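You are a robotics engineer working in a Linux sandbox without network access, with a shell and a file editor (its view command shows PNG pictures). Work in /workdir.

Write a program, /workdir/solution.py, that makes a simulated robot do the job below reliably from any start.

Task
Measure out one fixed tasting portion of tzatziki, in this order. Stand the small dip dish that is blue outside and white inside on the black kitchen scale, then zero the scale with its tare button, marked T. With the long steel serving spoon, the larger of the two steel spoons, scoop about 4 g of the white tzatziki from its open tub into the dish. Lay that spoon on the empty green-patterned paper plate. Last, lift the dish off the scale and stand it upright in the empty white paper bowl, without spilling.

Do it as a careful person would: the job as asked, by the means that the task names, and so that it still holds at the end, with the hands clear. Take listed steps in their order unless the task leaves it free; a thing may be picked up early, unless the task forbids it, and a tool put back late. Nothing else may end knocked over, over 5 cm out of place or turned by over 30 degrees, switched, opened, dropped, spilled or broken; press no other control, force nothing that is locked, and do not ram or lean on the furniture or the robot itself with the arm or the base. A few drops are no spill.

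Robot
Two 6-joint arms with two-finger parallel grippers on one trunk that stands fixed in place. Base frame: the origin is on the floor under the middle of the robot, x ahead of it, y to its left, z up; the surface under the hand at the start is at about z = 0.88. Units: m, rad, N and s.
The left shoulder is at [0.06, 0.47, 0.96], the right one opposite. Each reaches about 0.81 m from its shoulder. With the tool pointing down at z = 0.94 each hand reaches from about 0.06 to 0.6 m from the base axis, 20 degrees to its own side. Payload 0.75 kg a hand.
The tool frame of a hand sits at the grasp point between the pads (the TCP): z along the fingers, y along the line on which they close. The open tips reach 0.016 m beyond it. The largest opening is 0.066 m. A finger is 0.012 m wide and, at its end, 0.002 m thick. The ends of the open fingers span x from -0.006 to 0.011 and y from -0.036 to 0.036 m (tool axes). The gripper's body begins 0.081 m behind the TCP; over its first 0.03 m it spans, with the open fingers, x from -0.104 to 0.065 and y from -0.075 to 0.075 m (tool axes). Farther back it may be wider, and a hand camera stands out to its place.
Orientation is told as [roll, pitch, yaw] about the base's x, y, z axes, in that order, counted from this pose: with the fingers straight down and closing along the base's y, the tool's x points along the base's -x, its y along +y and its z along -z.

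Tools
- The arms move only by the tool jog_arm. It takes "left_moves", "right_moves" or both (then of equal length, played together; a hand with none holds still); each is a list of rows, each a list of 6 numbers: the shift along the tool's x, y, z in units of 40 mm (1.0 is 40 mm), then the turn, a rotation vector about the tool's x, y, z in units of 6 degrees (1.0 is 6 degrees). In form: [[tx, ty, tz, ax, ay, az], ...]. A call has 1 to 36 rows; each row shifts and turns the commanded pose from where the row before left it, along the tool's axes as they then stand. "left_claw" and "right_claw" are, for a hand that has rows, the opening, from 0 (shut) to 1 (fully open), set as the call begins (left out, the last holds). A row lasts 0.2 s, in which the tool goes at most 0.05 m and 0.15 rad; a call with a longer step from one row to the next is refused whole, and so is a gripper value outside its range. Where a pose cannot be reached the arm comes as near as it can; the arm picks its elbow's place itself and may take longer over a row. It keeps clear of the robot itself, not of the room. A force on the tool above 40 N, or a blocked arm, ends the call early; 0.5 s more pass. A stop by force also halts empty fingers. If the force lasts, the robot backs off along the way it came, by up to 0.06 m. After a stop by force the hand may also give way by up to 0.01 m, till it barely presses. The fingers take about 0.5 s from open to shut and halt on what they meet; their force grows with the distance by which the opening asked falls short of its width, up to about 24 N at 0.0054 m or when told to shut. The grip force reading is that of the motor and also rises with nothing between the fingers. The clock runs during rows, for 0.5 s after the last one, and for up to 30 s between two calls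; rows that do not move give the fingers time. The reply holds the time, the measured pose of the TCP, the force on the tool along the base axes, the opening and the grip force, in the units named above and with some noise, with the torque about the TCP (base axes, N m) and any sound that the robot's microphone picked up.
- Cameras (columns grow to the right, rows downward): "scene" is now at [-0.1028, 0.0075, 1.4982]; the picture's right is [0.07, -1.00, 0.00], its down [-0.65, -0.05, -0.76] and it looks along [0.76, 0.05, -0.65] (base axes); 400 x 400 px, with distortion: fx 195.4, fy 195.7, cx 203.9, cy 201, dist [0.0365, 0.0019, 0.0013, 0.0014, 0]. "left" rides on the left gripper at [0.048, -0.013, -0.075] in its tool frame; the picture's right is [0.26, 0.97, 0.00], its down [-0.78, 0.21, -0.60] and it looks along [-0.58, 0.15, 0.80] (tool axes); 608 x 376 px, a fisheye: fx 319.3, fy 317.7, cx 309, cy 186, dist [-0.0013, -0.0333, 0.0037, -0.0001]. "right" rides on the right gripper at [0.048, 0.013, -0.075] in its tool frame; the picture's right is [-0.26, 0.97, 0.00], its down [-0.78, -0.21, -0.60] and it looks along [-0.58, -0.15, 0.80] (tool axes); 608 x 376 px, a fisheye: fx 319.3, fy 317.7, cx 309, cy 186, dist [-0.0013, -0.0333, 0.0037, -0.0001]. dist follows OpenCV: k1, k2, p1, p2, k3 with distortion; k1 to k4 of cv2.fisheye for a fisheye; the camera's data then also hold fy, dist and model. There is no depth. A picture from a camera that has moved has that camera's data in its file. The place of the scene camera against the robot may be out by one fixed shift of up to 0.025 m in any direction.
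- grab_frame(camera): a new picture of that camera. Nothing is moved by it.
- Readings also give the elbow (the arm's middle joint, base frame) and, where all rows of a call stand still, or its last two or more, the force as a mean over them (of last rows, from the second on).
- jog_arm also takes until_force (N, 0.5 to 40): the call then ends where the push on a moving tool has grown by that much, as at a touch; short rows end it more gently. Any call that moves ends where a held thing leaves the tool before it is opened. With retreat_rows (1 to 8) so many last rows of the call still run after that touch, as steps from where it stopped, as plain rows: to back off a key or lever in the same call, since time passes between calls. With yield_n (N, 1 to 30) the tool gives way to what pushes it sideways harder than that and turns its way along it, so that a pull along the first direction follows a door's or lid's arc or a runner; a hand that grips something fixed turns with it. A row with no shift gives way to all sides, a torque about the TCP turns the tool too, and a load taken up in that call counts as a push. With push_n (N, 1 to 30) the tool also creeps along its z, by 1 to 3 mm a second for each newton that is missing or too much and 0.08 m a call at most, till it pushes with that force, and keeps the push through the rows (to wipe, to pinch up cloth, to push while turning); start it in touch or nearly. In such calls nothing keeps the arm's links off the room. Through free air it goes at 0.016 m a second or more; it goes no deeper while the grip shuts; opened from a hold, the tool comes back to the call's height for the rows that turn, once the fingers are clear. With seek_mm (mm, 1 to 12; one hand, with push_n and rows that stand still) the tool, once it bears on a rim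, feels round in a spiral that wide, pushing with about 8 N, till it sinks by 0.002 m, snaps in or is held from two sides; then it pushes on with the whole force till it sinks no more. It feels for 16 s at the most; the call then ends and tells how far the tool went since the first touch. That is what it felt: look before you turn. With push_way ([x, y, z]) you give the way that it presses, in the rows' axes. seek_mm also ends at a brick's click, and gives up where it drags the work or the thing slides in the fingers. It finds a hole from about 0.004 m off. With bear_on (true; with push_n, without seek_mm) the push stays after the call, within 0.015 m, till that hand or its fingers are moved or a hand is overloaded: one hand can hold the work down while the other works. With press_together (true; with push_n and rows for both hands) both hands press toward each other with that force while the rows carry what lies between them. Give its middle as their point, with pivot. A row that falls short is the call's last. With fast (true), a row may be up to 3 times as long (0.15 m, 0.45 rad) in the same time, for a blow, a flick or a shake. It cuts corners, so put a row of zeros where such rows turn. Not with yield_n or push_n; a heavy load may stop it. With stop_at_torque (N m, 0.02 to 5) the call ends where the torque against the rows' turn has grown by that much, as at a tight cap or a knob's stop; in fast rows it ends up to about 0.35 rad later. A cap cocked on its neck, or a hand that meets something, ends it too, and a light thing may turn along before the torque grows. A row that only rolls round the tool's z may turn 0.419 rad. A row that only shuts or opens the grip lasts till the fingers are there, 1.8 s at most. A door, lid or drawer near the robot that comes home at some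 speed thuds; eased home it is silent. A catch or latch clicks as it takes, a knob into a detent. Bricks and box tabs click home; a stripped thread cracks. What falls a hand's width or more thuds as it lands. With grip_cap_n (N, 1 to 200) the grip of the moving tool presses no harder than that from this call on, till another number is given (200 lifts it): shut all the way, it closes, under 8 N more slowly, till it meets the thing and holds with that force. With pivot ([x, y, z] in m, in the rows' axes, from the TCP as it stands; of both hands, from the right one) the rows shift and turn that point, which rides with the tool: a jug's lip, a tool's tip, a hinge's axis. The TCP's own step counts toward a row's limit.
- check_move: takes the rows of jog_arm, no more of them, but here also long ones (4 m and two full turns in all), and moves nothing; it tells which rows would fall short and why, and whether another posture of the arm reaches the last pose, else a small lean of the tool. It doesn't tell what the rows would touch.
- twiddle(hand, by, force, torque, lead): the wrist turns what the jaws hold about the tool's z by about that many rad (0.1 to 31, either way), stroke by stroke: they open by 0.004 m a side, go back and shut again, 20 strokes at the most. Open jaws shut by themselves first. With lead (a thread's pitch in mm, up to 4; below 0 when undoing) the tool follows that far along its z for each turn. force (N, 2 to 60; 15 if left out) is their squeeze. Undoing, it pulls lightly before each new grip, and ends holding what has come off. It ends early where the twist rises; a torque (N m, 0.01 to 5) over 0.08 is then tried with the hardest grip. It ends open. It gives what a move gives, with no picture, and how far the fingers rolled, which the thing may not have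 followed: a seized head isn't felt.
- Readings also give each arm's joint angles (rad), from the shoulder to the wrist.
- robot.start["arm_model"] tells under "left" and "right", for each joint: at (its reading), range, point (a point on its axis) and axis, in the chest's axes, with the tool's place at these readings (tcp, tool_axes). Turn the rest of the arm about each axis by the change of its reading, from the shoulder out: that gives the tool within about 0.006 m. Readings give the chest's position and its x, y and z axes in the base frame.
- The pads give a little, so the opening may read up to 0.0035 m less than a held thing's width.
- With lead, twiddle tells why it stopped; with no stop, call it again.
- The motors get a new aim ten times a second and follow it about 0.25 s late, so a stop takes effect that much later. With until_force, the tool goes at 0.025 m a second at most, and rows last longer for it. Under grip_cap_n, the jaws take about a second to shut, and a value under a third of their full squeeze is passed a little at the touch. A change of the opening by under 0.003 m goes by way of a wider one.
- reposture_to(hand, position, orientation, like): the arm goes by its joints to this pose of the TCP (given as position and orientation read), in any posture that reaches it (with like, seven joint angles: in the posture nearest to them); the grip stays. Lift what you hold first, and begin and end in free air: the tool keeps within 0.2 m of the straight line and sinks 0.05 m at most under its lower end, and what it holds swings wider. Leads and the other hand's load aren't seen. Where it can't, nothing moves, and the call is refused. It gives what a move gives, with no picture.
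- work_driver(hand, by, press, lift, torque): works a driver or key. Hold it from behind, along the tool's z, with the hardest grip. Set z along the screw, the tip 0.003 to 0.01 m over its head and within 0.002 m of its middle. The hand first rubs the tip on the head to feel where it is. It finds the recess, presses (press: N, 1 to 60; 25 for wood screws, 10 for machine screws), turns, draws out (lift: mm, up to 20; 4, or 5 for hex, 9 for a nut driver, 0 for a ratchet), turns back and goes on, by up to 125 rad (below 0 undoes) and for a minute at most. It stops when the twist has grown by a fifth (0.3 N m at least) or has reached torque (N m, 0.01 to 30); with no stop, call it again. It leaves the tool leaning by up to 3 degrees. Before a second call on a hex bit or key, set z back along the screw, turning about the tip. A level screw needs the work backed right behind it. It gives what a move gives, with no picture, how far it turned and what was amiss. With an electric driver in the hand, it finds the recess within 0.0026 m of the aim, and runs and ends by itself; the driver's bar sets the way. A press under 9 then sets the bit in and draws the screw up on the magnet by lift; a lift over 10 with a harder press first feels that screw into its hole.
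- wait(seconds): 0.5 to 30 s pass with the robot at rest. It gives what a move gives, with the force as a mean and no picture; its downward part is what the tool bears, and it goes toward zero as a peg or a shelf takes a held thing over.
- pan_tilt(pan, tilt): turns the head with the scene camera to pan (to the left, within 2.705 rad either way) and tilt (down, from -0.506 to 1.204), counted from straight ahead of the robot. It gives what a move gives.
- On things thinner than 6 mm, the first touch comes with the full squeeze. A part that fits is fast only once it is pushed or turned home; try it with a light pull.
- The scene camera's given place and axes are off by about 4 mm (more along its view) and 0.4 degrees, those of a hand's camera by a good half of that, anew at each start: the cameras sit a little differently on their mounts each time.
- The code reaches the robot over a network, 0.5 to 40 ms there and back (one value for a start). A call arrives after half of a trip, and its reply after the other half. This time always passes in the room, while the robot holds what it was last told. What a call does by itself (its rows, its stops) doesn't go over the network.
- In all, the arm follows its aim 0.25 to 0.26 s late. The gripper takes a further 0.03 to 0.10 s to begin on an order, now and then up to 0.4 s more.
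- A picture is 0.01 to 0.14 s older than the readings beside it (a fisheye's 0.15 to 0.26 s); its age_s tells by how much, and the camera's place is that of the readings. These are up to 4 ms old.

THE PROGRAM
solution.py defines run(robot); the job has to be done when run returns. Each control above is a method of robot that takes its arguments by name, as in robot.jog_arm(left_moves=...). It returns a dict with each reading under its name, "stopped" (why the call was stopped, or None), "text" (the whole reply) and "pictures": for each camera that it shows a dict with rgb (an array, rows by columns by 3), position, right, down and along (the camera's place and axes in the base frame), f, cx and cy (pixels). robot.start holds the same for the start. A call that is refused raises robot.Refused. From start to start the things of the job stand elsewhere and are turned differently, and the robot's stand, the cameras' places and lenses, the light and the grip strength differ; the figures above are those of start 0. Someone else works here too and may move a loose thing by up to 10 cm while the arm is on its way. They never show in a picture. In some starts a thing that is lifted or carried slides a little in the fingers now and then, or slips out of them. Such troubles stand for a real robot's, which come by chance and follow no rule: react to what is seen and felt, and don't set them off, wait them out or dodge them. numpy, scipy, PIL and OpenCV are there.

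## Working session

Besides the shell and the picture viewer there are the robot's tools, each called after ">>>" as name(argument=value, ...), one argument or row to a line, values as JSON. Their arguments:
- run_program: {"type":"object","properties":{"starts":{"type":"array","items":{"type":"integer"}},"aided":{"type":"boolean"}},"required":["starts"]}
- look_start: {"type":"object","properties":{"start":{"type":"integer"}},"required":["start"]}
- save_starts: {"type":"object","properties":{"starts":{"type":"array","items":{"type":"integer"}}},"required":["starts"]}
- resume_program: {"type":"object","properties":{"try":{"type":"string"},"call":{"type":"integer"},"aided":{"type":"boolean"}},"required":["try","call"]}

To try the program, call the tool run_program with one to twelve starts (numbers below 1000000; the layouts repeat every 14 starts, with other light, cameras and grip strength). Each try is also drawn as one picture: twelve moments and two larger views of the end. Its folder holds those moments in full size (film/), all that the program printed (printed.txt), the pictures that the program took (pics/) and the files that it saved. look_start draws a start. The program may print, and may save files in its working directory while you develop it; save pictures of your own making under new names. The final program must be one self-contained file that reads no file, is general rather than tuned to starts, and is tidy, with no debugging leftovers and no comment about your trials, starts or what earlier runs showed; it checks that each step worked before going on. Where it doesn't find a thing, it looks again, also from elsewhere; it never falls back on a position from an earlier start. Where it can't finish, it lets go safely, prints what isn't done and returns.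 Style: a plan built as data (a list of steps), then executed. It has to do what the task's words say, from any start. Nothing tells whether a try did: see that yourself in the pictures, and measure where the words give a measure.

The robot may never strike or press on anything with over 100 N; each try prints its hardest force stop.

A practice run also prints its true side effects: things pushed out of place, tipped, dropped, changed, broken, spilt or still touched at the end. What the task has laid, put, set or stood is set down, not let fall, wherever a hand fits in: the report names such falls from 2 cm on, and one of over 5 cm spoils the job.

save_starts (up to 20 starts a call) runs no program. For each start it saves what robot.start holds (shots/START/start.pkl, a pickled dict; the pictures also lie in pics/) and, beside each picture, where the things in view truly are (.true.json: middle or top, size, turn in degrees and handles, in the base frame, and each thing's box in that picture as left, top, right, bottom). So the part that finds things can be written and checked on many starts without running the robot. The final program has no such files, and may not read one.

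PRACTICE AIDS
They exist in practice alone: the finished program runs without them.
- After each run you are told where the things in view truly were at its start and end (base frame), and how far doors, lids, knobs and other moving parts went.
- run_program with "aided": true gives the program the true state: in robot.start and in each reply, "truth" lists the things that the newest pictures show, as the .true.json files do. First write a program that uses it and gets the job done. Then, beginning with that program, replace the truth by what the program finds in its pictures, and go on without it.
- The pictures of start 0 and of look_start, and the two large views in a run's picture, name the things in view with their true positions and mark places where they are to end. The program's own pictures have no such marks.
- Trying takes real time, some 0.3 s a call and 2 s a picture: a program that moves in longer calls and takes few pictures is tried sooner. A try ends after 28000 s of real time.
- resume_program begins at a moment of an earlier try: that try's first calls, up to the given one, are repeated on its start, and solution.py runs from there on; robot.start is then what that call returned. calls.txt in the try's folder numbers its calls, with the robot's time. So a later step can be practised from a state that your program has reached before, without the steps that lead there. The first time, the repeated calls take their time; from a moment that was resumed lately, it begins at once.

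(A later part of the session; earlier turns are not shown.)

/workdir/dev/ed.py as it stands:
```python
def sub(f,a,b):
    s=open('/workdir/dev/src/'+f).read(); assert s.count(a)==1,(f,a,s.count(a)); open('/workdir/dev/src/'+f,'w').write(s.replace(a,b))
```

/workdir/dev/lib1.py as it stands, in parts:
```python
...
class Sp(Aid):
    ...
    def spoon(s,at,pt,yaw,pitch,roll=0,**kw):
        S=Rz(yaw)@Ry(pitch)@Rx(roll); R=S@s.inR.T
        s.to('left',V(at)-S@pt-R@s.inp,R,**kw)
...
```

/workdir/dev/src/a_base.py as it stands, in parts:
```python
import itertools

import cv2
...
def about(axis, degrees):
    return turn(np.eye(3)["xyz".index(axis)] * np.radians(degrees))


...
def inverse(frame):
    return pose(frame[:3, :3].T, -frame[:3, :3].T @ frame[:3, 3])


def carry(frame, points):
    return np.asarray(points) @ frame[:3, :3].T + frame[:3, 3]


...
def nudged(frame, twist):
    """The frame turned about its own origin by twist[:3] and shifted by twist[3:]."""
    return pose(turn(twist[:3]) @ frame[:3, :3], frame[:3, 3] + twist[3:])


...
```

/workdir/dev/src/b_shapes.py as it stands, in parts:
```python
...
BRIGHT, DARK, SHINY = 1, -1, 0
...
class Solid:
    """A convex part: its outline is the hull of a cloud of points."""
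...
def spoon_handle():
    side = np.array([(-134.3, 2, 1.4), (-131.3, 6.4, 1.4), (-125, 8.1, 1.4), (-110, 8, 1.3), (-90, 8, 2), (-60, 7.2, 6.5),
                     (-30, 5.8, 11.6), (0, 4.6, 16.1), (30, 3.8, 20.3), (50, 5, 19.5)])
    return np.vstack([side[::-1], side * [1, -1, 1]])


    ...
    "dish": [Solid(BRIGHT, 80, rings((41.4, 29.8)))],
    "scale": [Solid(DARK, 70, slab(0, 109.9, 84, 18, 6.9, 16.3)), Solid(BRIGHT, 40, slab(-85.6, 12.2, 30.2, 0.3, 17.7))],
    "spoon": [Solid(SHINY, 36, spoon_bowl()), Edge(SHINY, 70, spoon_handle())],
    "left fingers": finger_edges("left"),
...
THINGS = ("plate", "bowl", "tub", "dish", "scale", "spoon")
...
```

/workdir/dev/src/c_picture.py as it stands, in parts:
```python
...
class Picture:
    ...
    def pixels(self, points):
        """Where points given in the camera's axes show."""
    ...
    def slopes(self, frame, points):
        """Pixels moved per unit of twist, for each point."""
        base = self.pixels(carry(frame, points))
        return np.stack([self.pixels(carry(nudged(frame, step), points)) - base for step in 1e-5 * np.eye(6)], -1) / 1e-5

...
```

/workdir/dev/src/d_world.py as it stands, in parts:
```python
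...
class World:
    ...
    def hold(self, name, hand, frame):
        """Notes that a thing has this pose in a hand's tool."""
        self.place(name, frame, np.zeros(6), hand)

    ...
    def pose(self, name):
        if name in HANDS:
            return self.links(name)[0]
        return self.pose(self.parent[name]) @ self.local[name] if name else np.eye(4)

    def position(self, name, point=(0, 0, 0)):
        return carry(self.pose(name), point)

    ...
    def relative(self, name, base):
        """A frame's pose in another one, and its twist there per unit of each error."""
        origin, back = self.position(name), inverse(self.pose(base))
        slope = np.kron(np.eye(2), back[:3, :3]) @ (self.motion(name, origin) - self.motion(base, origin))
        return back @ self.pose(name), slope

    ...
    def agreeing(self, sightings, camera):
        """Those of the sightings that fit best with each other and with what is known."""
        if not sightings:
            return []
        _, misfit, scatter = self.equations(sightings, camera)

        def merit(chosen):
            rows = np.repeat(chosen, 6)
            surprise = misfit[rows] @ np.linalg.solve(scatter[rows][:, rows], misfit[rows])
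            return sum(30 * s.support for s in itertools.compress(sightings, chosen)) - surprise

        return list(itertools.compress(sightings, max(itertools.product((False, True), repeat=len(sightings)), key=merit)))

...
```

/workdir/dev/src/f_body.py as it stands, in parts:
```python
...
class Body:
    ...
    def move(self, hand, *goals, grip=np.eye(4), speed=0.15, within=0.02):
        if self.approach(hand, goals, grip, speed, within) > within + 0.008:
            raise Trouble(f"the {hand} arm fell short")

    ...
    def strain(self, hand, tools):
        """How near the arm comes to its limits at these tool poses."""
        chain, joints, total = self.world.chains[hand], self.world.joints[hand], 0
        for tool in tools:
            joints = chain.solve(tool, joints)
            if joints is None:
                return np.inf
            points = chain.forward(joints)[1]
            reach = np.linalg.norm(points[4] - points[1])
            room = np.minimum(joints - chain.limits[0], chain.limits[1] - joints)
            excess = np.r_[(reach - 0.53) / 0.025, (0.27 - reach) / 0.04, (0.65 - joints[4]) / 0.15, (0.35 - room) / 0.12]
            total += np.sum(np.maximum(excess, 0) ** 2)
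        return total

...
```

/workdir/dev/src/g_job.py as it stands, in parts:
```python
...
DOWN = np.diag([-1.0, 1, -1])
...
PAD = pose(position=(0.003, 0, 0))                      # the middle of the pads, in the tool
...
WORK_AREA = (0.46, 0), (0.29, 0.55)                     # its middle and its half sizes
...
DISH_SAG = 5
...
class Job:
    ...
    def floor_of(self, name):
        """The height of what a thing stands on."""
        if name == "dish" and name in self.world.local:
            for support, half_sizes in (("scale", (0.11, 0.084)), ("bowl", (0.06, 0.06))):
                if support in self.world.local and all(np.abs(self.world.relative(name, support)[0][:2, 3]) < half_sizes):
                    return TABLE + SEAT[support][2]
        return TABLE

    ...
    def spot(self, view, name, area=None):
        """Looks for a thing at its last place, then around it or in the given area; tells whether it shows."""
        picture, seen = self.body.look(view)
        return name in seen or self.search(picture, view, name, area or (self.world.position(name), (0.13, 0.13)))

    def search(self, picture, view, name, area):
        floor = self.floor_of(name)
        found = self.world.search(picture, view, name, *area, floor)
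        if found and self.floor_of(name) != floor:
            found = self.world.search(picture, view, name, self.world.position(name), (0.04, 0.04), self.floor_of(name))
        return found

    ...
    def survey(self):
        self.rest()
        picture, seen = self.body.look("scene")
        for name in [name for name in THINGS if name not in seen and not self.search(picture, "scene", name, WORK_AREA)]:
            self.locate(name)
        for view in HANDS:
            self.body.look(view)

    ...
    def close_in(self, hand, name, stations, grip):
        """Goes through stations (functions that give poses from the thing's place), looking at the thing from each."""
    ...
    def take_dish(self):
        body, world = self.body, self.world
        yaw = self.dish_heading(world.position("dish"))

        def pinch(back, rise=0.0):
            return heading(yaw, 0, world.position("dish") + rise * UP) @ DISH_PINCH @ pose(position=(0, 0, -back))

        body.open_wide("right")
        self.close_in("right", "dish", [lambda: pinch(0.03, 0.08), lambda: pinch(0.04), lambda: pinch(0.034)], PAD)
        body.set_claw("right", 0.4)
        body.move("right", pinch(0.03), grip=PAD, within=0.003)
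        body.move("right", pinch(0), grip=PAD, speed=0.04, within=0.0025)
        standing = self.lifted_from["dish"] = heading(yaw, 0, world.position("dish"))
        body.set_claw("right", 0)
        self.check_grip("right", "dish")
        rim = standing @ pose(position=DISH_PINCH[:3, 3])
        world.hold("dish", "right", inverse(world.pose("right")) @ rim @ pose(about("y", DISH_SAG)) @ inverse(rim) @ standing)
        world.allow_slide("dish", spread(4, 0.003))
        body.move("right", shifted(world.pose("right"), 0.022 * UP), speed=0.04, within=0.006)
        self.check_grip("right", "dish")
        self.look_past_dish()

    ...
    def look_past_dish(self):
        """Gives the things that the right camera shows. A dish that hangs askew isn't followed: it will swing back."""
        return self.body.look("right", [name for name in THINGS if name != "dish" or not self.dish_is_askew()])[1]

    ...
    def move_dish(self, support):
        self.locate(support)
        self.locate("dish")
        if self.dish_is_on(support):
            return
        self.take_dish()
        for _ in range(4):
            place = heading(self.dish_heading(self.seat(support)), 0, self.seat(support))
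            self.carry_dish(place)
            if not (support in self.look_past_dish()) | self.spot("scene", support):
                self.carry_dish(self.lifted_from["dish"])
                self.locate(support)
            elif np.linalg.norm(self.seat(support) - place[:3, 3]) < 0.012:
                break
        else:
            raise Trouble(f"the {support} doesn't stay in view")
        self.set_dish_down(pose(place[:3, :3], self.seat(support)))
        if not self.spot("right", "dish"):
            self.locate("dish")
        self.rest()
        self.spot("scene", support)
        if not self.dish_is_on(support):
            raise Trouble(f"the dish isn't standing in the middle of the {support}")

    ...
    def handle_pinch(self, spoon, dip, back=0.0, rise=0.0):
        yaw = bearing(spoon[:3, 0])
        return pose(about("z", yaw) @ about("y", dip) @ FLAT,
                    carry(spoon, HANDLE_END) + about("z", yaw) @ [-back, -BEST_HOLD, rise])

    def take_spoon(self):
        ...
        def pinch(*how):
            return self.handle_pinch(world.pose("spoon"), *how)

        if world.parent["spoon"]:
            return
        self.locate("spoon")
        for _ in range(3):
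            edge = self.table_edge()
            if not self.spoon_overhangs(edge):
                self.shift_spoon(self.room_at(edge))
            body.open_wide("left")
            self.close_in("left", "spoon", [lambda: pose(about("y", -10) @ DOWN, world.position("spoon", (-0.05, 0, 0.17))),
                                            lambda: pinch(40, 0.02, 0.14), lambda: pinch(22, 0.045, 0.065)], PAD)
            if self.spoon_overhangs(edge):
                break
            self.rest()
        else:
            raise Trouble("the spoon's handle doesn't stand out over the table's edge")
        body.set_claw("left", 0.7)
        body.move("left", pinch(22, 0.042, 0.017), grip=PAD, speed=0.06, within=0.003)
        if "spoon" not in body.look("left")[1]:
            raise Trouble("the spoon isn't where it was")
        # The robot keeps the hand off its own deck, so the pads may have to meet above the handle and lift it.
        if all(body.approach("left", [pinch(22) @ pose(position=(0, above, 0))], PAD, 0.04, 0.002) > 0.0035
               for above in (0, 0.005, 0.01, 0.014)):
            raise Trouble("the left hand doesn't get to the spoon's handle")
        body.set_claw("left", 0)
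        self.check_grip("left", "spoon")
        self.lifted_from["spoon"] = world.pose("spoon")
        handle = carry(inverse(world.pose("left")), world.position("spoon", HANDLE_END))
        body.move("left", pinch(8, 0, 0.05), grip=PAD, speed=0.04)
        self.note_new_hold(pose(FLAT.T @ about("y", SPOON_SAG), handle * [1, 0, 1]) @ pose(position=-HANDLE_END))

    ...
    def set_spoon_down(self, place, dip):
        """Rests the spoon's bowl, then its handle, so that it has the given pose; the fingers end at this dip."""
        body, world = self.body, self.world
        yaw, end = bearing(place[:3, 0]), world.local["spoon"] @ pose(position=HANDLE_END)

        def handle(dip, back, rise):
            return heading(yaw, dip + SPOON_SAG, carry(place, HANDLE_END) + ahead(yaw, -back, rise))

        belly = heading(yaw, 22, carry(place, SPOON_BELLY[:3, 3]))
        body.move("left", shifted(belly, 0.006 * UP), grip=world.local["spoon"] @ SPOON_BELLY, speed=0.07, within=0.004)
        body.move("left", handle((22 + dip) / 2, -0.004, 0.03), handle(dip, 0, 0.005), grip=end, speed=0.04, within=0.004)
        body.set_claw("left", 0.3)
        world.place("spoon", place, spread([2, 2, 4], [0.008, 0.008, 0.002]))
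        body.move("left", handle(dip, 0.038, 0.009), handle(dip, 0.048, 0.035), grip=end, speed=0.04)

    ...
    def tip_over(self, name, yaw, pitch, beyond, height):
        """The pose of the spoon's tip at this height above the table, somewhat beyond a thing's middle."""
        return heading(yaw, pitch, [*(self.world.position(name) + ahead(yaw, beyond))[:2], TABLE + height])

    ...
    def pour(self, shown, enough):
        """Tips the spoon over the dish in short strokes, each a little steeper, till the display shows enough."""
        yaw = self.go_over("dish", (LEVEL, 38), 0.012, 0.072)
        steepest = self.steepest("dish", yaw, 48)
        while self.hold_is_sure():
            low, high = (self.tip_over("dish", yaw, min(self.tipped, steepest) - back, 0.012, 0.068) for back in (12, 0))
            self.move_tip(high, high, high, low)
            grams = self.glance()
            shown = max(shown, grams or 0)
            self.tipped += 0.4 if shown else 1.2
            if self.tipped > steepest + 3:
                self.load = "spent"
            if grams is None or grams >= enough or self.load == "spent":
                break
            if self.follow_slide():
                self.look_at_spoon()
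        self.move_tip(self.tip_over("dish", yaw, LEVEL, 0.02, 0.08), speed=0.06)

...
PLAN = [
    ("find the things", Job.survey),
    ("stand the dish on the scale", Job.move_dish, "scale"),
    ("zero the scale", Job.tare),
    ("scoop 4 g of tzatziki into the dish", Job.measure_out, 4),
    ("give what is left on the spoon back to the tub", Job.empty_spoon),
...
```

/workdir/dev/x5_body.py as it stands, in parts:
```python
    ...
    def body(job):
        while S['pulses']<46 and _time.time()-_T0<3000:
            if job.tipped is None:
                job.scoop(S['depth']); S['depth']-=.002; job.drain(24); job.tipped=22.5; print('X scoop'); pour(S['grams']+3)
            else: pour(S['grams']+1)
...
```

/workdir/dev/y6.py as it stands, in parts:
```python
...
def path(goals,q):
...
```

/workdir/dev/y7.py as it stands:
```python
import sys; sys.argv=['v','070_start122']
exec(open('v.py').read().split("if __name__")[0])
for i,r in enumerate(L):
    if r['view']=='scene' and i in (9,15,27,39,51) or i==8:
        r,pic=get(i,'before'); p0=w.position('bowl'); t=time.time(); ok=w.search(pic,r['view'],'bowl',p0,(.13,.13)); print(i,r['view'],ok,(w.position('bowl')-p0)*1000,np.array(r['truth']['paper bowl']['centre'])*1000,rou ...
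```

```bash
cd /workdir/dev; cat > e1.py <<'EOF'
from ed import sub
sub('a_base.py','''import itertools
''','''"""Measures out a tasting portion of tzatziki on a kitchen scale.

The things are found by matching their outlines in the cameras' pictures. One filter keeps their poses together with
the errors of the arms' readings, so that every picture also tells where the hands truly are. The right hand moves the
dish, presses the tare button and reads the display; the left hand works the spoon. The steps are listed in PLAN.
"""
import itertools
''')
sub('b_shapes.py','''    side = np.array([(-134.3, 2, 1.4), (-131.3, 6.4, 1.4), (-125, 8.1, 1.4), (-110, 8, 1.3), (-90, 8, 2), (-60, 7.2, 6.5),
                     (-30, 5.8, 11.6), (0, 4.6, 16.1), (30, 3.8, 20.3), (50, 5, 19.5)])''',
'''    side = np.array([(-134.3, 2, 1.4), (-131.3, 6.4, 1.4), (-125, 8.1, 1.4), (-110, 8, 1.3), (-90, 8, 2),
                     (-60, 7.2, 6.5), (-30, 5.8, 11.6), (0, 4.6, 16.1), (30, 3.8, 20.3), (50, 5, 19.5)])''')
sub('b_shapes.py','''6.9, 16.3)), Solid(BRIGHT, 40,''','''6.9, 16.3)),
              Solid(BRIGHT, 40,''')
sub('c_picture.py','''        return np.stack([self.pixels(carry(nudged(frame, step), points)) - base for step in 1e-5 * np.eye(6)], -1) / 1e-5''',
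'''        moved = [self.pixels(carry(nudged(frame, step), points)) for step in 1e-5 * np.eye(6)]
        return np.stack(moved - base, -1) / 1e-5''')
sub('d_world.py','''        return list(itertools.compress(sightings, max(itertools.product((False, True), repeat=len(sightings)), key=merit)))''',
'''        choices = itertools.product((False, True), repeat=len(sightings))
        return list(itertools.compress(sightings, max(choices, key=merit)))''')
sub('f_body.py','''(0.27 - reach) / 0.04, (0.65 - joints[4]) / 0.15, (0.35 - room) / 0.12]''','''(0.27 - reach) / 0.04,
                           (0.65 - joints[4]) / 0.15, (0.35 - room) / 0.12]''')
G='g_job.py'
sub(G,'''        if name == "dish" and name in self.world.local:
            for support, half_sizes in (("scale", (0.11, 0.084)), ("bowl", (0.06, 0.06))):
                if support in self.world.local and all(np.abs(self.world.relative(name, support)[0][:2, 3]) < half_sizes):
''','''        world = self.world
        if name == "dish" and name in world.local:
            for support, half_sizes in (("scale", (0.11, 0.084)), ("bowl", (0.06, 0.06))):
                if support in world.local and all(np.abs(world.relative(name, support)[0][:2, 3]) < half_sizes):
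''')
sub(G,'''        for name in [name for name in THINGS if name not in seen and not self.search(picture, "scene", name, WORK_AREA)]:
''','''        missing = [name for name in THINGS if name not in seen and not self.search(picture, "scene", name, WORK_AREA)]
        for name in missing:
''')
sub(G,'''        world.hold("dish", "right", inverse(world.pose("right")) @ rim @ pose(about("y", DISH_SAG)) @ inverse(rim) @ standing)
''','''        hanging = rim @ pose(about("y", DISH_SAG)) @ inverse(rim) @ standing
        world.hold("dish", "right", inverse(world.pose("right")) @ hanging)
''')
sub(G,'''            self.close_in("left", "spoon", [lambda: pose(about("y", -10) @ DOWN, world.position("spoon", (-0.05, 0, 0.17))),
                                            lambda: pinch(40, 0.02, 0.14), lambda: pinch(22, 0.045, 0.065)], PAD)
''','''            self.close_in("left", "spoon", [above, lambda: pinch(40, 0.02, 0.14), lambda: pinch(22, 0.045, 0.065)], PAD)
''')
sub(G,'''            return self.handle_pinch(world.pose("spoon"), *how)

''','''            return self.handle_pinch(world.pose("spoon"), *how)

        def above():
            return pose(about("y", -10) @ DOWN, world.position("spoon", (-0.05, 0, 0.17)))

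''')
sub(G,'''pose(position=(0, above, 0))], PAD, 0.04, 0.002) > 0.0035
               for above in''','''pose(position=(0, higher, 0))], PAD, 0.04, 0.002) > 0.0035
               for higher in''')
sub(G,'''        body.move("left", handle((22 + dip) / 2, -0.004, 0.03), handle(dip, 0, 0.005), grip=end, speed=0.04, within=0.004)
''','''        halfway = handle((22 + dip) / 2, -0.004, 0.03)
        body.move("left", halfway, handle(dip, 0, 0.005), grip=end, speed=0.04, within=0.004)
''')
sub(G,'''            low, high = (self.tip_over("dish", yaw, min(self.tipped, steepest) - back, 0.012, 0.068) for back in (12, 0))
''','''            pitch = min(self.tipped, steepest)
            low, high = (self.tip_over("dish", yaw, pitch - back, 0.012, 0.068) for back in (12, 0))
''')
sub(G,'''            if not (support in self.look_past_dish()) | self.spot("scene", support):
''','''            seen_by_hand = support in self.look_past_dish()
            if not self.spot("scene", support) and not seen_by_hand:
''')
EOF
python3 e1.py; awk 'length>120{print FILENAME":"FNR": "length}' src/*.py; python3 y7.py; python3 mk.py final; wc -l ../solution.py; grep -n "note\b" ../solution.py | head -3
```

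```text
8 right False [0. 0. 0.] [ 453. -341.  901.] 0.1
9 scene True [-6.66 -0.96 -0.4 ] [ 453. -341.  901.] 0.0
15 scene True [-16.91   1.43  -0.4 ] [ 443. -338.  901.] 0.0
27 scene True [-26.35   4.18  -0.33] [ 433. -336.  901.] 0.0
39 scene True [-35.65   7.2   -0.29] [ 425. -333.  901.] 0.0
51 scene False [0. 0. 0.] [ 415. -332.  901.] 0.0
1580 ../solution.py
```

>>> run_program(
  starts=[200,201,202,203,204,205,206,207,208,209,210,211],
)

```text
start 200: the program ran to its end; ended at 252 s after 211 calls; force stops 0; side effects: none; picture: runs/072_start200/film.png
truly, at the start (base frame, m): dip dish middle [0.265, -0.018, 0.895], turned -133.0 degrees; kitchen scale pan top [0.498, -0.15, 0.898], turned -90.0 degrees; kitchen scale tare button middle [0.394, -0.205, 0.899], slid to -0.0 (shut 0.0, open 0.002); serving spoon middle [0.315, 0.133, 0.89], turned 0.0 degrees; tzatziki tub middle [0.535, 0.073, 0.914], turned 0.0 degrees; paper plate middle [0.36, 0.418, 0.891], turned -116.0 degrees; paper bowl middle [0.31, -0.29, 0.901], turned -90.0 degrees; kitchen scale middle [0.48, -0.15, 0.889], turned -90.0 degrees; tzatziki tub lid middle [0.7, 0.1, 0.885], turned -90.0 degrees
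truly, at the end (base frame, m): dip dish middle [0.302, -0.283, 0.897], turned -127.0 degrees; kitchen scale pan top [0.498, -0.15, 0.898], turned -90.0 degrees; serving spoon middle [0.336, 0.395, 0.903], turned 42.0 degrees; tzatziki tub middle [0.535, 0.073, 0.914], turned 0.0 degrees; paper plate middle [0.369, 0.426, 0.891], turned -117.0 degrees; paper bowl middle [0.304, -0.286, 0.901], turned -87.0 degrees; kitchen scale middle [0.48, -0.15, 0.889], turned -90.0 degrees
truly, parts that move: kitchen scale tare button slides from 0 (shut) to 2 (open) mm: -0 at the start, -0 to 2 on the way, -0 at the end

start 201: the program ran to its end; ended at 215 s after 180 calls; force stops 0; side effects: none; picture: runs/072_start201/film.png
truly, at the start (base frame, m): dip dish middle [0.288, -0.125, 0.895], turned 168.0 degrees; kitchen scale pan top [0.498, -0.15, 0.898], turned -90.0 degrees; kitchen scale tare button middle [0.394, -0.205, 0.899], slid to -0.0 (shut 0.0, open 0.002); serving spoon middle [0.315, 0.133, 0.89], turned 0.0 degrees; tzatziki tub middle [0.552, 0.069, 0.914], turned -179.0 degrees; paper plate middle [0.366, 0.341, 0.891], turned -87.0 degrees; paper bowl middle [0.31, -0.29, 0.901], turned -90.0 degrees; kitchen scale middle [0.48, -0.15, 0.889], turned -90.0 degrees
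truly, at the end (base frame, m): dip dish middle [0.307, -0.287, 0.897], turned 163.0 degrees; kitchen scale pan top [0.498, -0.15, 0.898], turned -90.0 degrees; kitchen scale tare button middle [0.394, -0.205, 0.899], slid to -0.0 (shut 0.0, open 0.002); serving spoon middle [0.336, 0.324, 0.903], turned 32.0 degrees; tzatziki tub middle [0.552, 0.069, 0.914], turned -179.0 degrees; paper plate middle [0.373, 0.346, 0.891], turned -89.0 degrees; paper bowl middle [0.304, -0.289, 0.901], turned -89.0 degrees; kitchen scale middle [0.48, -0.15, 0.889], turned -90.0 degrees
truly, parts that move: kitchen scale tare button slides from 0 (shut) to 2 (open) mm: -0 at the start, -0 to 2 on the way, -0 at the end

start 202: the program ran to its end; ended at 262 s after 223 calls; force stops 0; side effects: none; picture: runs/072_start202/film.png
truly, at the start (base frame, m): dip dish middle [0.284, -0.179, 0.895], turned 81.0 degrees; kitchen scale pan top [0.498, -0.2, 0.898], turned -90.0 degrees; kitchen scale tare button middle [0.394, -0.255, 0.899], slid to -0.0 (shut 0.0, open 0.002); serving spoon middle [0.315, 0.083, 0.89], turned 0.0 degrees; tzatziki tub middle [0.559, -0.001, 0.914], turned 76.0 degrees; paper plate middle [0.352, 0.306, 0.891], turned -4.0 degrees; paper bowl middle [0.31, -0.34, 0.901], turned -90.0 degrees; kitchen scale middle [0.48, -0.2, 0.889], turned -90.0 degrees
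truly, at the end (base frame, m): dip dish middle [0.309, -0.335, 0.897], turned 80.0 degrees; kitchen scale pan top [0.498, -0.2, 0.898], turned -90.0 degrees; serving spoon middle [0.319, 0.285, 0.903], turned 30.0 degrees; tzatziki tub middle [0.559, -0.001, 0.914], turned 76.0 degrees; paper plate middle [0.354, 0.307, 0.891], turned -5.0 degrees; paper bowl middle [0.305, -0.336, 0.901], turned -89.0 degrees; kitchen scale middle [0.48, -0.2, 0.889], turned -90.0 degrees
truly, parts that move: kitchen scale tare button slides from 0 (shut) to 2 (open) mm: -0 at the start, -0 to 2 on the way, -0 at the end

start 203: the program ran to its end; ended at 225 s after 185 calls; force stops 0; side effects: none; picture: runs/072_start203/film.png
truly, at the start (base frame, m): dip dish middle [0.28, -0.113, 0.895], turned -45.0 degrees; kitchen scale pan top [0.498, -0.2, 0.898], turned -90.0 degrees; kitchen scale tare button middle [0.394, -0.255, 0.899], slid to -0.0 (shut 0.0, open 0.002); serving spoon middle [0.315, 0.083, 0.89], turned 0.0 degrees; tzatziki tub middle [0.525, 0.02, 0.914], turned 0.0 degrees; paper plate middle [0.352, 0.29, 0.891], turned 162.0 degrees; paper bowl middle [0.31, -0.34, 0.901], turned -90.0 degrees; kitchen scale middle [0.48, -0.2, 0.889], turned -90.0 degrees
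truly, at the end (base frame, m): dip dish middle [0.313, -0.335, 0.897], turned -53.0 degrees; kitchen scale pan top [0.498, -0.2, 0.898], turned -90.0 degrees; serving spoon middle [0.326, 0.277, 0.903], turned 31.0 degrees; tzatziki tub middle [0.525, 0.02, 0.914], turned 0.0 degrees; paper plate middle [0.363, 0.297, 0.891], turned 160.0 degrees; paper bowl middle [0.309, -0.336, 0.901], turned -87.0 degrees; kitchen scale middle [0.48, -0.2, 0.889], turned -90.0 degrees
truly, parts that move: kitchen scale tare button slides from 0 (shut) to 2 (open) mm: -0 at the start, -0 to 1.8 on the way, -0 at the end

start 204: the program ran to its end; ended at 343 s after 292 calls; force stops 0; side effects: none; picture: runs/072_start204/film.png
truly, at the start (base frame, m): dip dish middle [0.264, -0.086, 0.895], turned 157.0 degrees; kitchen scale pan top [0.498, -0.2, 0.898], turned -90.0 degrees; kitchen scale tare button middle [0.394, -0.255, 0.899], slid to -0.0 (shut 0.0, open 0.002); serving spoon middle [0.315, 0.083, 0.89], turned 0.0 degrees; tzatziki tub middle [0.48, 0.0, 0.914], turned -90.0 degrees; paper plate middle [0.352, 0.34, 0.891], turned 63.0 degrees; paper bowl middle [0.31, -0.34, 0.901], turned -90.0 degrees; kitchen scale middle [0.48, -0.2, 0.889], turned -90.0 degrees
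truly, at the end (base frame, m): dip dish middle [0.314, -0.339, 0.897], turned 155.0 degrees; kitchen scale pan top [0.498, -0.2, 0.898], turned -90.0 degrees; serving spoon middle [0.32, 0.324, 0.903], turned 31.0 degrees; tzatziki tub middle [0.48, 0.0, 0.914], turned -90.0 degrees; paper plate middle [0.355, 0.342, 0.891], turned 63.0 degrees; paper bowl middle [0.306, -0.34, 0.901], turned -89.0 degrees; kitchen scale middle [0.48, -0.2, 0.889], turned -90.0 degrees
truly, parts that move: kitchen scale tare button slides from 0 (shut) to 2 (open) mm: -0 at the start, -0 to 1.9 on the way, -0 at the end

start 205: the program ran to its end; ended at 261 s after 225 calls; force stops 0; side effects: none; picture: runs/072_start205/film.png
truly, at the start (base frame, m): dip dish middle [0.324, -0.083, 0.895], turned 135.0 degrees; kitchen scale pan top [0.548, -0.15, 0.898], turned -90.0 degrees; kitchen scale tare button middle [0.444, -0.205, 0.899], slid to -0.0 (shut 0.0, open 0.002); serving spoon middle [0.365, 0.133, 0.89], turned 0.0 degrees; tzatziki tub middle [0.592, 0.086, 0.914], turned -34.0 degrees; paper plate middle [0.389, 0.366, 0.891], turned -97.0 degrees; paper bowl middle [0.36, -0.29, 0.901], turned -90.0 degrees; kitchen scale middle [0.53, -0.15, 0.889], turned -90.0 degrees
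truly, at the end (base frame, m): dip dish middle [0.359, -0.286, 0.897], turned 140.0 degrees; kitchen scale pan top [0.548, -0.15, 0.898], turned -90.0 degrees; serving spoon middle [0.361, 0.349, 0.903], turned 29.0 degrees; tzatziki tub middle [0.592, 0.086, 0.914], turned -34.0 degrees; paper plate middle [0.396, 0.369, 0.891], turned -98.0 degrees; paper bowl middle [0.353, -0.288, 0.901], turned -89.0 degrees; kitchen scale middle [0.53, -0.15, 0.889], turned -90.0 degrees
truly, parts that move: kitchen scale tare button slides from 0 (shut) to 2 (open) mm: -0 at the start, -0 to 2 on the way, -0 at the end

start 206: the program ran to its end; ended at 381 s after 328 calls; force stops 0; side effects: none; picture: runs/072_start206/film.png
truly, at the start (base frame, m): dip dish middle [0.438, -0.074, 0.895], turned 104.0 degrees; kitchen scale pan top [0.648, -0.2, 0.898], turned -90.0 degrees; kitchen scale tare button middle [0.544, -0.255, 0.899], slid to -0.0 (shut 0.0, open 0.002); serving spoon middle [0.465, 0.083, 0.89], turned 0.0 degrees; tzatziki tub middle [0.63, 0.0, 0.914], turned -90.0 degrees; paper plate middle [0.501, 0.346, 0.891], turned -44.0 degrees; paper bowl middle [0.46, -0.34, 0.901], turned -90.0 degrees; kitchen scale middle [0.63, -0.2, 0.889], turned -90.0 degrees
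truly, at the end (base frame, m): dip dish middle [0.458, -0.337, 0.897], turned 104.0 degrees; kitchen scale pan top [0.648, -0.2, 0.898], turned -90.0 degrees; serving spoon middle [0.468, 0.324, 0.903], turned 30.0 degrees; tzatziki tub middle [0.63, 0.0, 0.914], turned -90.0 degrees; paper plate middle [0.506, 0.349, 0.891], turned -45.0 degrees; paper bowl middle [0.454, -0.341, 0.901], turned -90.0 degrees
truly, parts that move: kitchen scale tare button slides from 0 (shut) to 2 (open) mm: -0 at the start, -0 to 2 on the way, -0 at the end

start 207: the program ran to its end; ended at 265 s after 221 calls; force stops 0; side effects: none; picture: runs/072_start207/film.png
truly, at the start (base frame, m): dip dish middle [0.283, -0.212, 0.895], turned 88.0 degrees; kitchen scale pan top [0.498, -0.25, 0.898], turned -90.0 degrees; kitchen scale tare button middle [0.394, -0.305, 0.899], slid to -0.0 (shut 0.0, open 0.002); serving spoon middle [0.315, 0.033, 0.89], turned 0.0 degrees; tzatziki tub middle [0.559, -0.077, 0.914], turned 178.0 degrees; paper plate middle [0.37, 0.277, 0.891], turned 18.0 degrees; paper bowl middle [0.31, -0.39, 0.901], turned -90.0 degrees; kitchen scale middle [0.48, -0.25, 0.889], turned -90.0 degrees; tzatziki tub lid middle [0.7, 0.0, 0.885], turned -90.0 degrees
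truly, at the end (base frame, m): dip dish middle [0.307, -0.388, 0.897], turned 70.0 degrees; kitchen scale pan top [0.498, -0.25, 0.898], turned -90.0 degrees; serving spoon middle [0.338, 0.261, 0.903], turned 30.0 degrees; tzatziki tub middle [0.559, -0.077, 0.914], turned 178.0 degrees; paper plate middle [0.375, 0.28, 0.891], turned 17.0 degrees; paper bowl middle [0.303, -0.386, 0.901], turned -89.0 degrees; kitchen scale middle [0.48, -0.25, 0.889], turned -90.0 degrees
truly, parts that move: kitchen scale tare button slides from 0 (shut) to 2 (open) mm: -0 at the start, -0 to 2 on the way, -0 at the end

start 208: the program ran to its end; ended at 222 s after 191 calls; force stops 0; side effects: none; picture: runs/072_start208/film.png
truly, at the start (base frame, m): dip dish middle [0.276, -0.058, 0.895], turned -100.0 degrees; kitchen scale pan top [0.498, -0.1, 0.898], turned -90.0 degrees; kitchen scale tare button middle [0.394, -0.155, 0.899], slid to -0.0 (shut 0.0, open 0.002); serving spoon middle [0.315, 0.183, 0.89], turned 0.0 degrees; tzatziki tub middle [0.525, 0.141, 0.914], turned -98.0 degrees; paper plate middle [0.381, 0.395, 0.891], turned -5.0 degrees; paper bowl middle [0.31, -0.24, 0.901], turned -90.0 degrees; kitchen scale middle [0.48, -0.1, 0.889], turned -90.0 degrees
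truly, at the end (base frame, m): dip dish middle [0.309, -0.237, 0.897], turned -100.0 degrees; kitchen scale pan top [0.498, -0.1, 0.898], turned -90.0 degrees; kitchen scale tare button middle [0.394, -0.155, 0.899], slid to -0.0 (shut 0.0, open 0.002); serving spoon middle [0.353, 0.376, 0.903], turned 36.0 degrees; tzatziki tub middle [0.525, 0.141, 0.914], turned -98.0 degrees; paper plate middle [0.388, 0.4, 0.891], turned -4.0 degrees; paper bowl middle [0.304, -0.238, 0.901], turned -89.0 degrees; kitchen scale middle [0.48, -0.1, 0.889], turned -90.0 degrees
truly, parts that move: kitchen scale tare button slides from 0 (shut) to 2 (open) mm: -0 at the start, -0 to 0.6 on the way, -0 at the end

start 209: the program ran to its end; ended at 225 s after 186 calls; force stops 0; side effects: none; picture: runs/072_start209/film.png
truly, at the start (base frame, m): dip dish middle [0.311, -0.085, 0.895], turned -84.0 degrees; kitchen scale pan top [0.498, -0.15, 0.898], turned -90.0 degrees; kitchen scale tare button middle [0.394, -0.205, 0.899], slid to -0.0 (shut 0.0, open 0.002); serving spoon middle [0.315, 0.133, 0.89], turned 0.0 degrees; tzatziki tub middle [0.522, 0.028, 0.914], turned 81.0 degrees; paper plate middle [0.415, 0.321, 0.891], turned -90.0 degrees; paper bowl middle [0.31, -0.29, 0.901], turned -90.0 degrees; kitchen scale middle [0.48, -0.15, 0.889], turned -90.0 degrees
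truly, at the end (base frame, m): dip dish middle [0.307, -0.287, 0.897], turned -81.0 degrees; kitchen scale pan top [0.498, -0.15, 0.898], turned -90.0 degrees; serving spoon middle [0.385, 0.304, 0.903], turned 30.0 degrees; tzatziki tub middle [0.522, 0.028, 0.914], turned 82.0 degrees; paper plate middle [0.422, 0.324, 0.891], turned -90.0 degrees; paper bowl middle [0.303, -0.287, 0.901], turned -88.0 degrees; kitchen scale middle [0.48, -0.15, 0.889], turned -90.0 degrees
truly, parts that move: kitchen scale tare button slides from 0 (shut) to 2 (open) mm: -0 at the start, -0 to 2 on the way, -0 at the end

start 210: the program ran to its end; ended at 313 s after 278 calls; force stops 0; side effects: none; picture: runs/072_start210/film.png
truly, at the start (base frame, m): dip dish middle [0.316, -0.06, 0.895], turned 111.0 degrees; kitchen scale pan top [0.548, -0.15, 0.898], turned -90.0 degrees; kitchen scale tare button middle [0.444, -0.205, 0.899], slid to -0.0 (shut 0.0, open 0.002); serving spoon middle [0.365, 0.133, 0.89], turned 0.0 degrees; tzatziki tub middle [0.544, 0.027, 0.914], turned -4.0 degrees; paper plate middle [0.368, 0.309, 0.891], turned 1.0 degrees; paper bowl middle [0.36, -0.29, 0.901], turned -90.0 degrees; kitchen scale middle [0.53, -0.15, 0.889], turned -90.0 degrees
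truly, at the end (base frame, m): dip dish middle [0.357, -0.29, 0.897], turned 111.0 degrees; kitchen scale pan top [0.548, -0.15, 0.898], turned -90.0 degrees; serving spoon middle [0.336, 0.293, 0.903], turned 31.0 degrees; tzatziki tub middle [0.544, 0.027, 0.914], turned -4.0 degrees; paper plate middle [0.372, 0.311, 0.891], turned 0.0 degrees; paper bowl middle [0.352, -0.292, 0.901], turned -91.0 degrees; kitchen scale middle [0.53, -0.15, 0.889], turned -90.0 degrees
truly, parts that move: kitchen scale tare button slides from 0 (shut) to 2 (open) mm: -0 at the start, -0 to 2 on the way, -0 at the end

start 211: the program ran to its end; ended at 204 s after 173 calls; force stops 0; side effects: none; picture: runs/072_start211/film.png
truly, at the start (base frame, m): dip dish middle [0.302, -0.028, 0.895], turned 179.0 degrees; kitchen scale pan top [0.498, -0.15, 0.898], turned -90.0 degrees; kitchen scale tare button middle [0.394, -0.205, 0.899], slid to -0.0 (shut 0.0, open 0.002); serving spoon middle [0.315, 0.133, 0.89], turned 0.0 degrees; tzatziki tub middle [0.496, 0.02, 0.914], turned 97.0 degrees; paper plate middle [0.371, 0.425, 0.891], turned -17.0 degrees; paper bowl middle [0.31, -0.29, 0.901], turned -90.0 degrees; kitchen scale middle [0.48, -0.15, 0.889], turned -90.0 degrees
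truly, at the end (base frame, m): dip dish middle [0.309, -0.285, 0.897], turned 177.0 degrees; kitchen scale pan top [0.498, -0.15, 0.898], turned -90.0 degrees; kitchen scale tare button middle [0.394, -0.205, 0.899], slid to -0.0 (shut 0.0, open 0.002); serving spoon middle [0.335, 0.393, 0.902], turned 41.0 degrees; tzatziki tub middle [0.496, 0.02, 0.914], turned 97.0 degrees; paper plate middle [0.378, 0.432, 0.891], turned -15.0 degrees; paper bowl middle [0.305, -0.287, 0.901], turned -87.0 degrees; kitchen scale middle [0.48, -0.15, 0.889], turned -90.0 degrees
truly, parts that move: kitchen scale tare button slides from 0 (shut) to 2 (open) mm: -0 at the start, -0 to 2 on the way, -0 at the end
```

```bash
cd /workdir/runs; for d in 072_start*; do echo "$d: $(cat $d/printed.txt | cut -c1-150 | tr '\n' '|')"; done; ls 072_start208/pics | grep png | tr '\n' ' '; cat 072_start208/pics/$(ls 072_start208/pics | grep right.json | head -1) | cut -c1-600; sed -n 1,12p ../dev/sheet.py
```

```text
072_start200: 
072_start201: 
072_start202: 
072_start203: 
072_start204: 
072_start205: 
072_start206: 
072_start207: 
072_start208: 
072_start209: 
072_start210: 
072_start211: 
000_left.png 000_right.png 000_scene.png 004_scene.png 005_left.png 006_right.png 007_scene.png 008_scene.png 011_right.png 014_right.png 016_right.png 024_right.png 028_right.png 029_scene.png 040_right.png 043_scene.png 044_scene.png 047_right.png 050_right.png 061_right.png 062_scene.png 063_scene.png 065_left.png 068_left.png 070_left.png 073_left.png 078_left.png 079_left.png 080_left.png 081_right.png 082_scene.png 083_right.png 084_left.png 087_left.png 088_left.png 089_right.png 093_left.png 094_left.png 095_right.png 103_left.png 107_left.png 108_left.png 109_right.png 113_right.png 114_left.png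 117_right.png 118_left.png 120_right.png 121_left.png 123_right.png 124_left.png 127_right.png 128_left.png 130_right.png 131_left.png 134_right.png 135_left.png 137_right.png 138_left.png 140_right.png 143_left.png 146_left.png 147_left.png 148_right.png 152_right.png 153_left.png 154_left.png 155_left.png 156_right.png 162_scene.png 163_left.png 166_left.png 167_left.png 168_right.png 181_scene.png 182_scene.png 183_scene.png 186_right.png 188_right.png 190_right.png 198_right.png 203_right.png 204_scene.png 214_right.png 217_scene.png {"position": [0.2306, -0.0747, 1.1355], "right": [0.2534, 0.9673, -0.0107], "down": [0.7795, -0.1976, 0.5944], "along": [0.5728, -0.1589, -0.8041], "f": 319.3, "cx": 309.0, "cy": 186.0, "fy": 317.7, "dist": [-0.0013, -0.0333, 0.0037, -0.0001], "model": "fisheye", "age_s": 0.171}
import pickle, numpy as np, cv2, json, sys
def load(i): return pickle.load(open(f'/workdir/shots/{i}/start.pkl','rb'))
def truth(i):
    d={}
    for c in ['scene','left','right']:
        for t in json.load(open(f'/workdir/shots/{i}/pics/000_{c}.true.json'))['things']:
            d.setdefault(t['name'],t)
    return d
if __name__=='__main__':
    for i in range(20):
        t=truth(i); s=load(i)
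        print(i, s['left_position'], s['right_position'], s['head pan, tilt'], s['pictures']['scene']['position'], s['pictures']['scene']['f'])
```

```bash
cd /workdir/dev; cat > chk.py <<'EOF'
import sys,glob,os,cv2,numpy as np
runs=sorted(glob.glob(f'/workdir/runs/{sys.argv[1]}_start*'))[int(sys.argv[2]):int(sys.argv[3])]
rows=[]
for r in runs:
    P=sorted(glob.glob(r+'/pics/*.png'))[3:]; k=''.join(os.path.basename(p).split('_')[1][0] for p in P)
    tare=k.index('rssl',5) if 'rssl' in k[5:] else 0
    last=k.rindex('ssr'); ims=[]
    for i in (tare,last+3,k.rindex('r')):
        im=cv2.resize(cv2.imread(P[i]),(456,282),interpolation=cv2.INTER_AREA)
        if i==tare: im=im[::-1,::-1].copy()
        cv2.putText(im,r.split('start')[1]+' '+os.path.basename(P[i])[:3],(4,18),0,.6,(0,255,255),2); ims.append(im)
    im=cv2.imread(P[-1])[90:310,20:380]; ims.append(cv2.resize(im,(461,282),interpolation=cv2.INTER_CUBIC)); rows.append(np.hstack(ims))
cv2.imwrite('/workdir/view/'+sys.argv[4]+'.png',np.vstack(rows))
EOF
python3 chk.py 072 0 4 a; python3 chk.py 072 4 8 b; python3 chk.py 072 8 12 c
```

```text
(no output)
```

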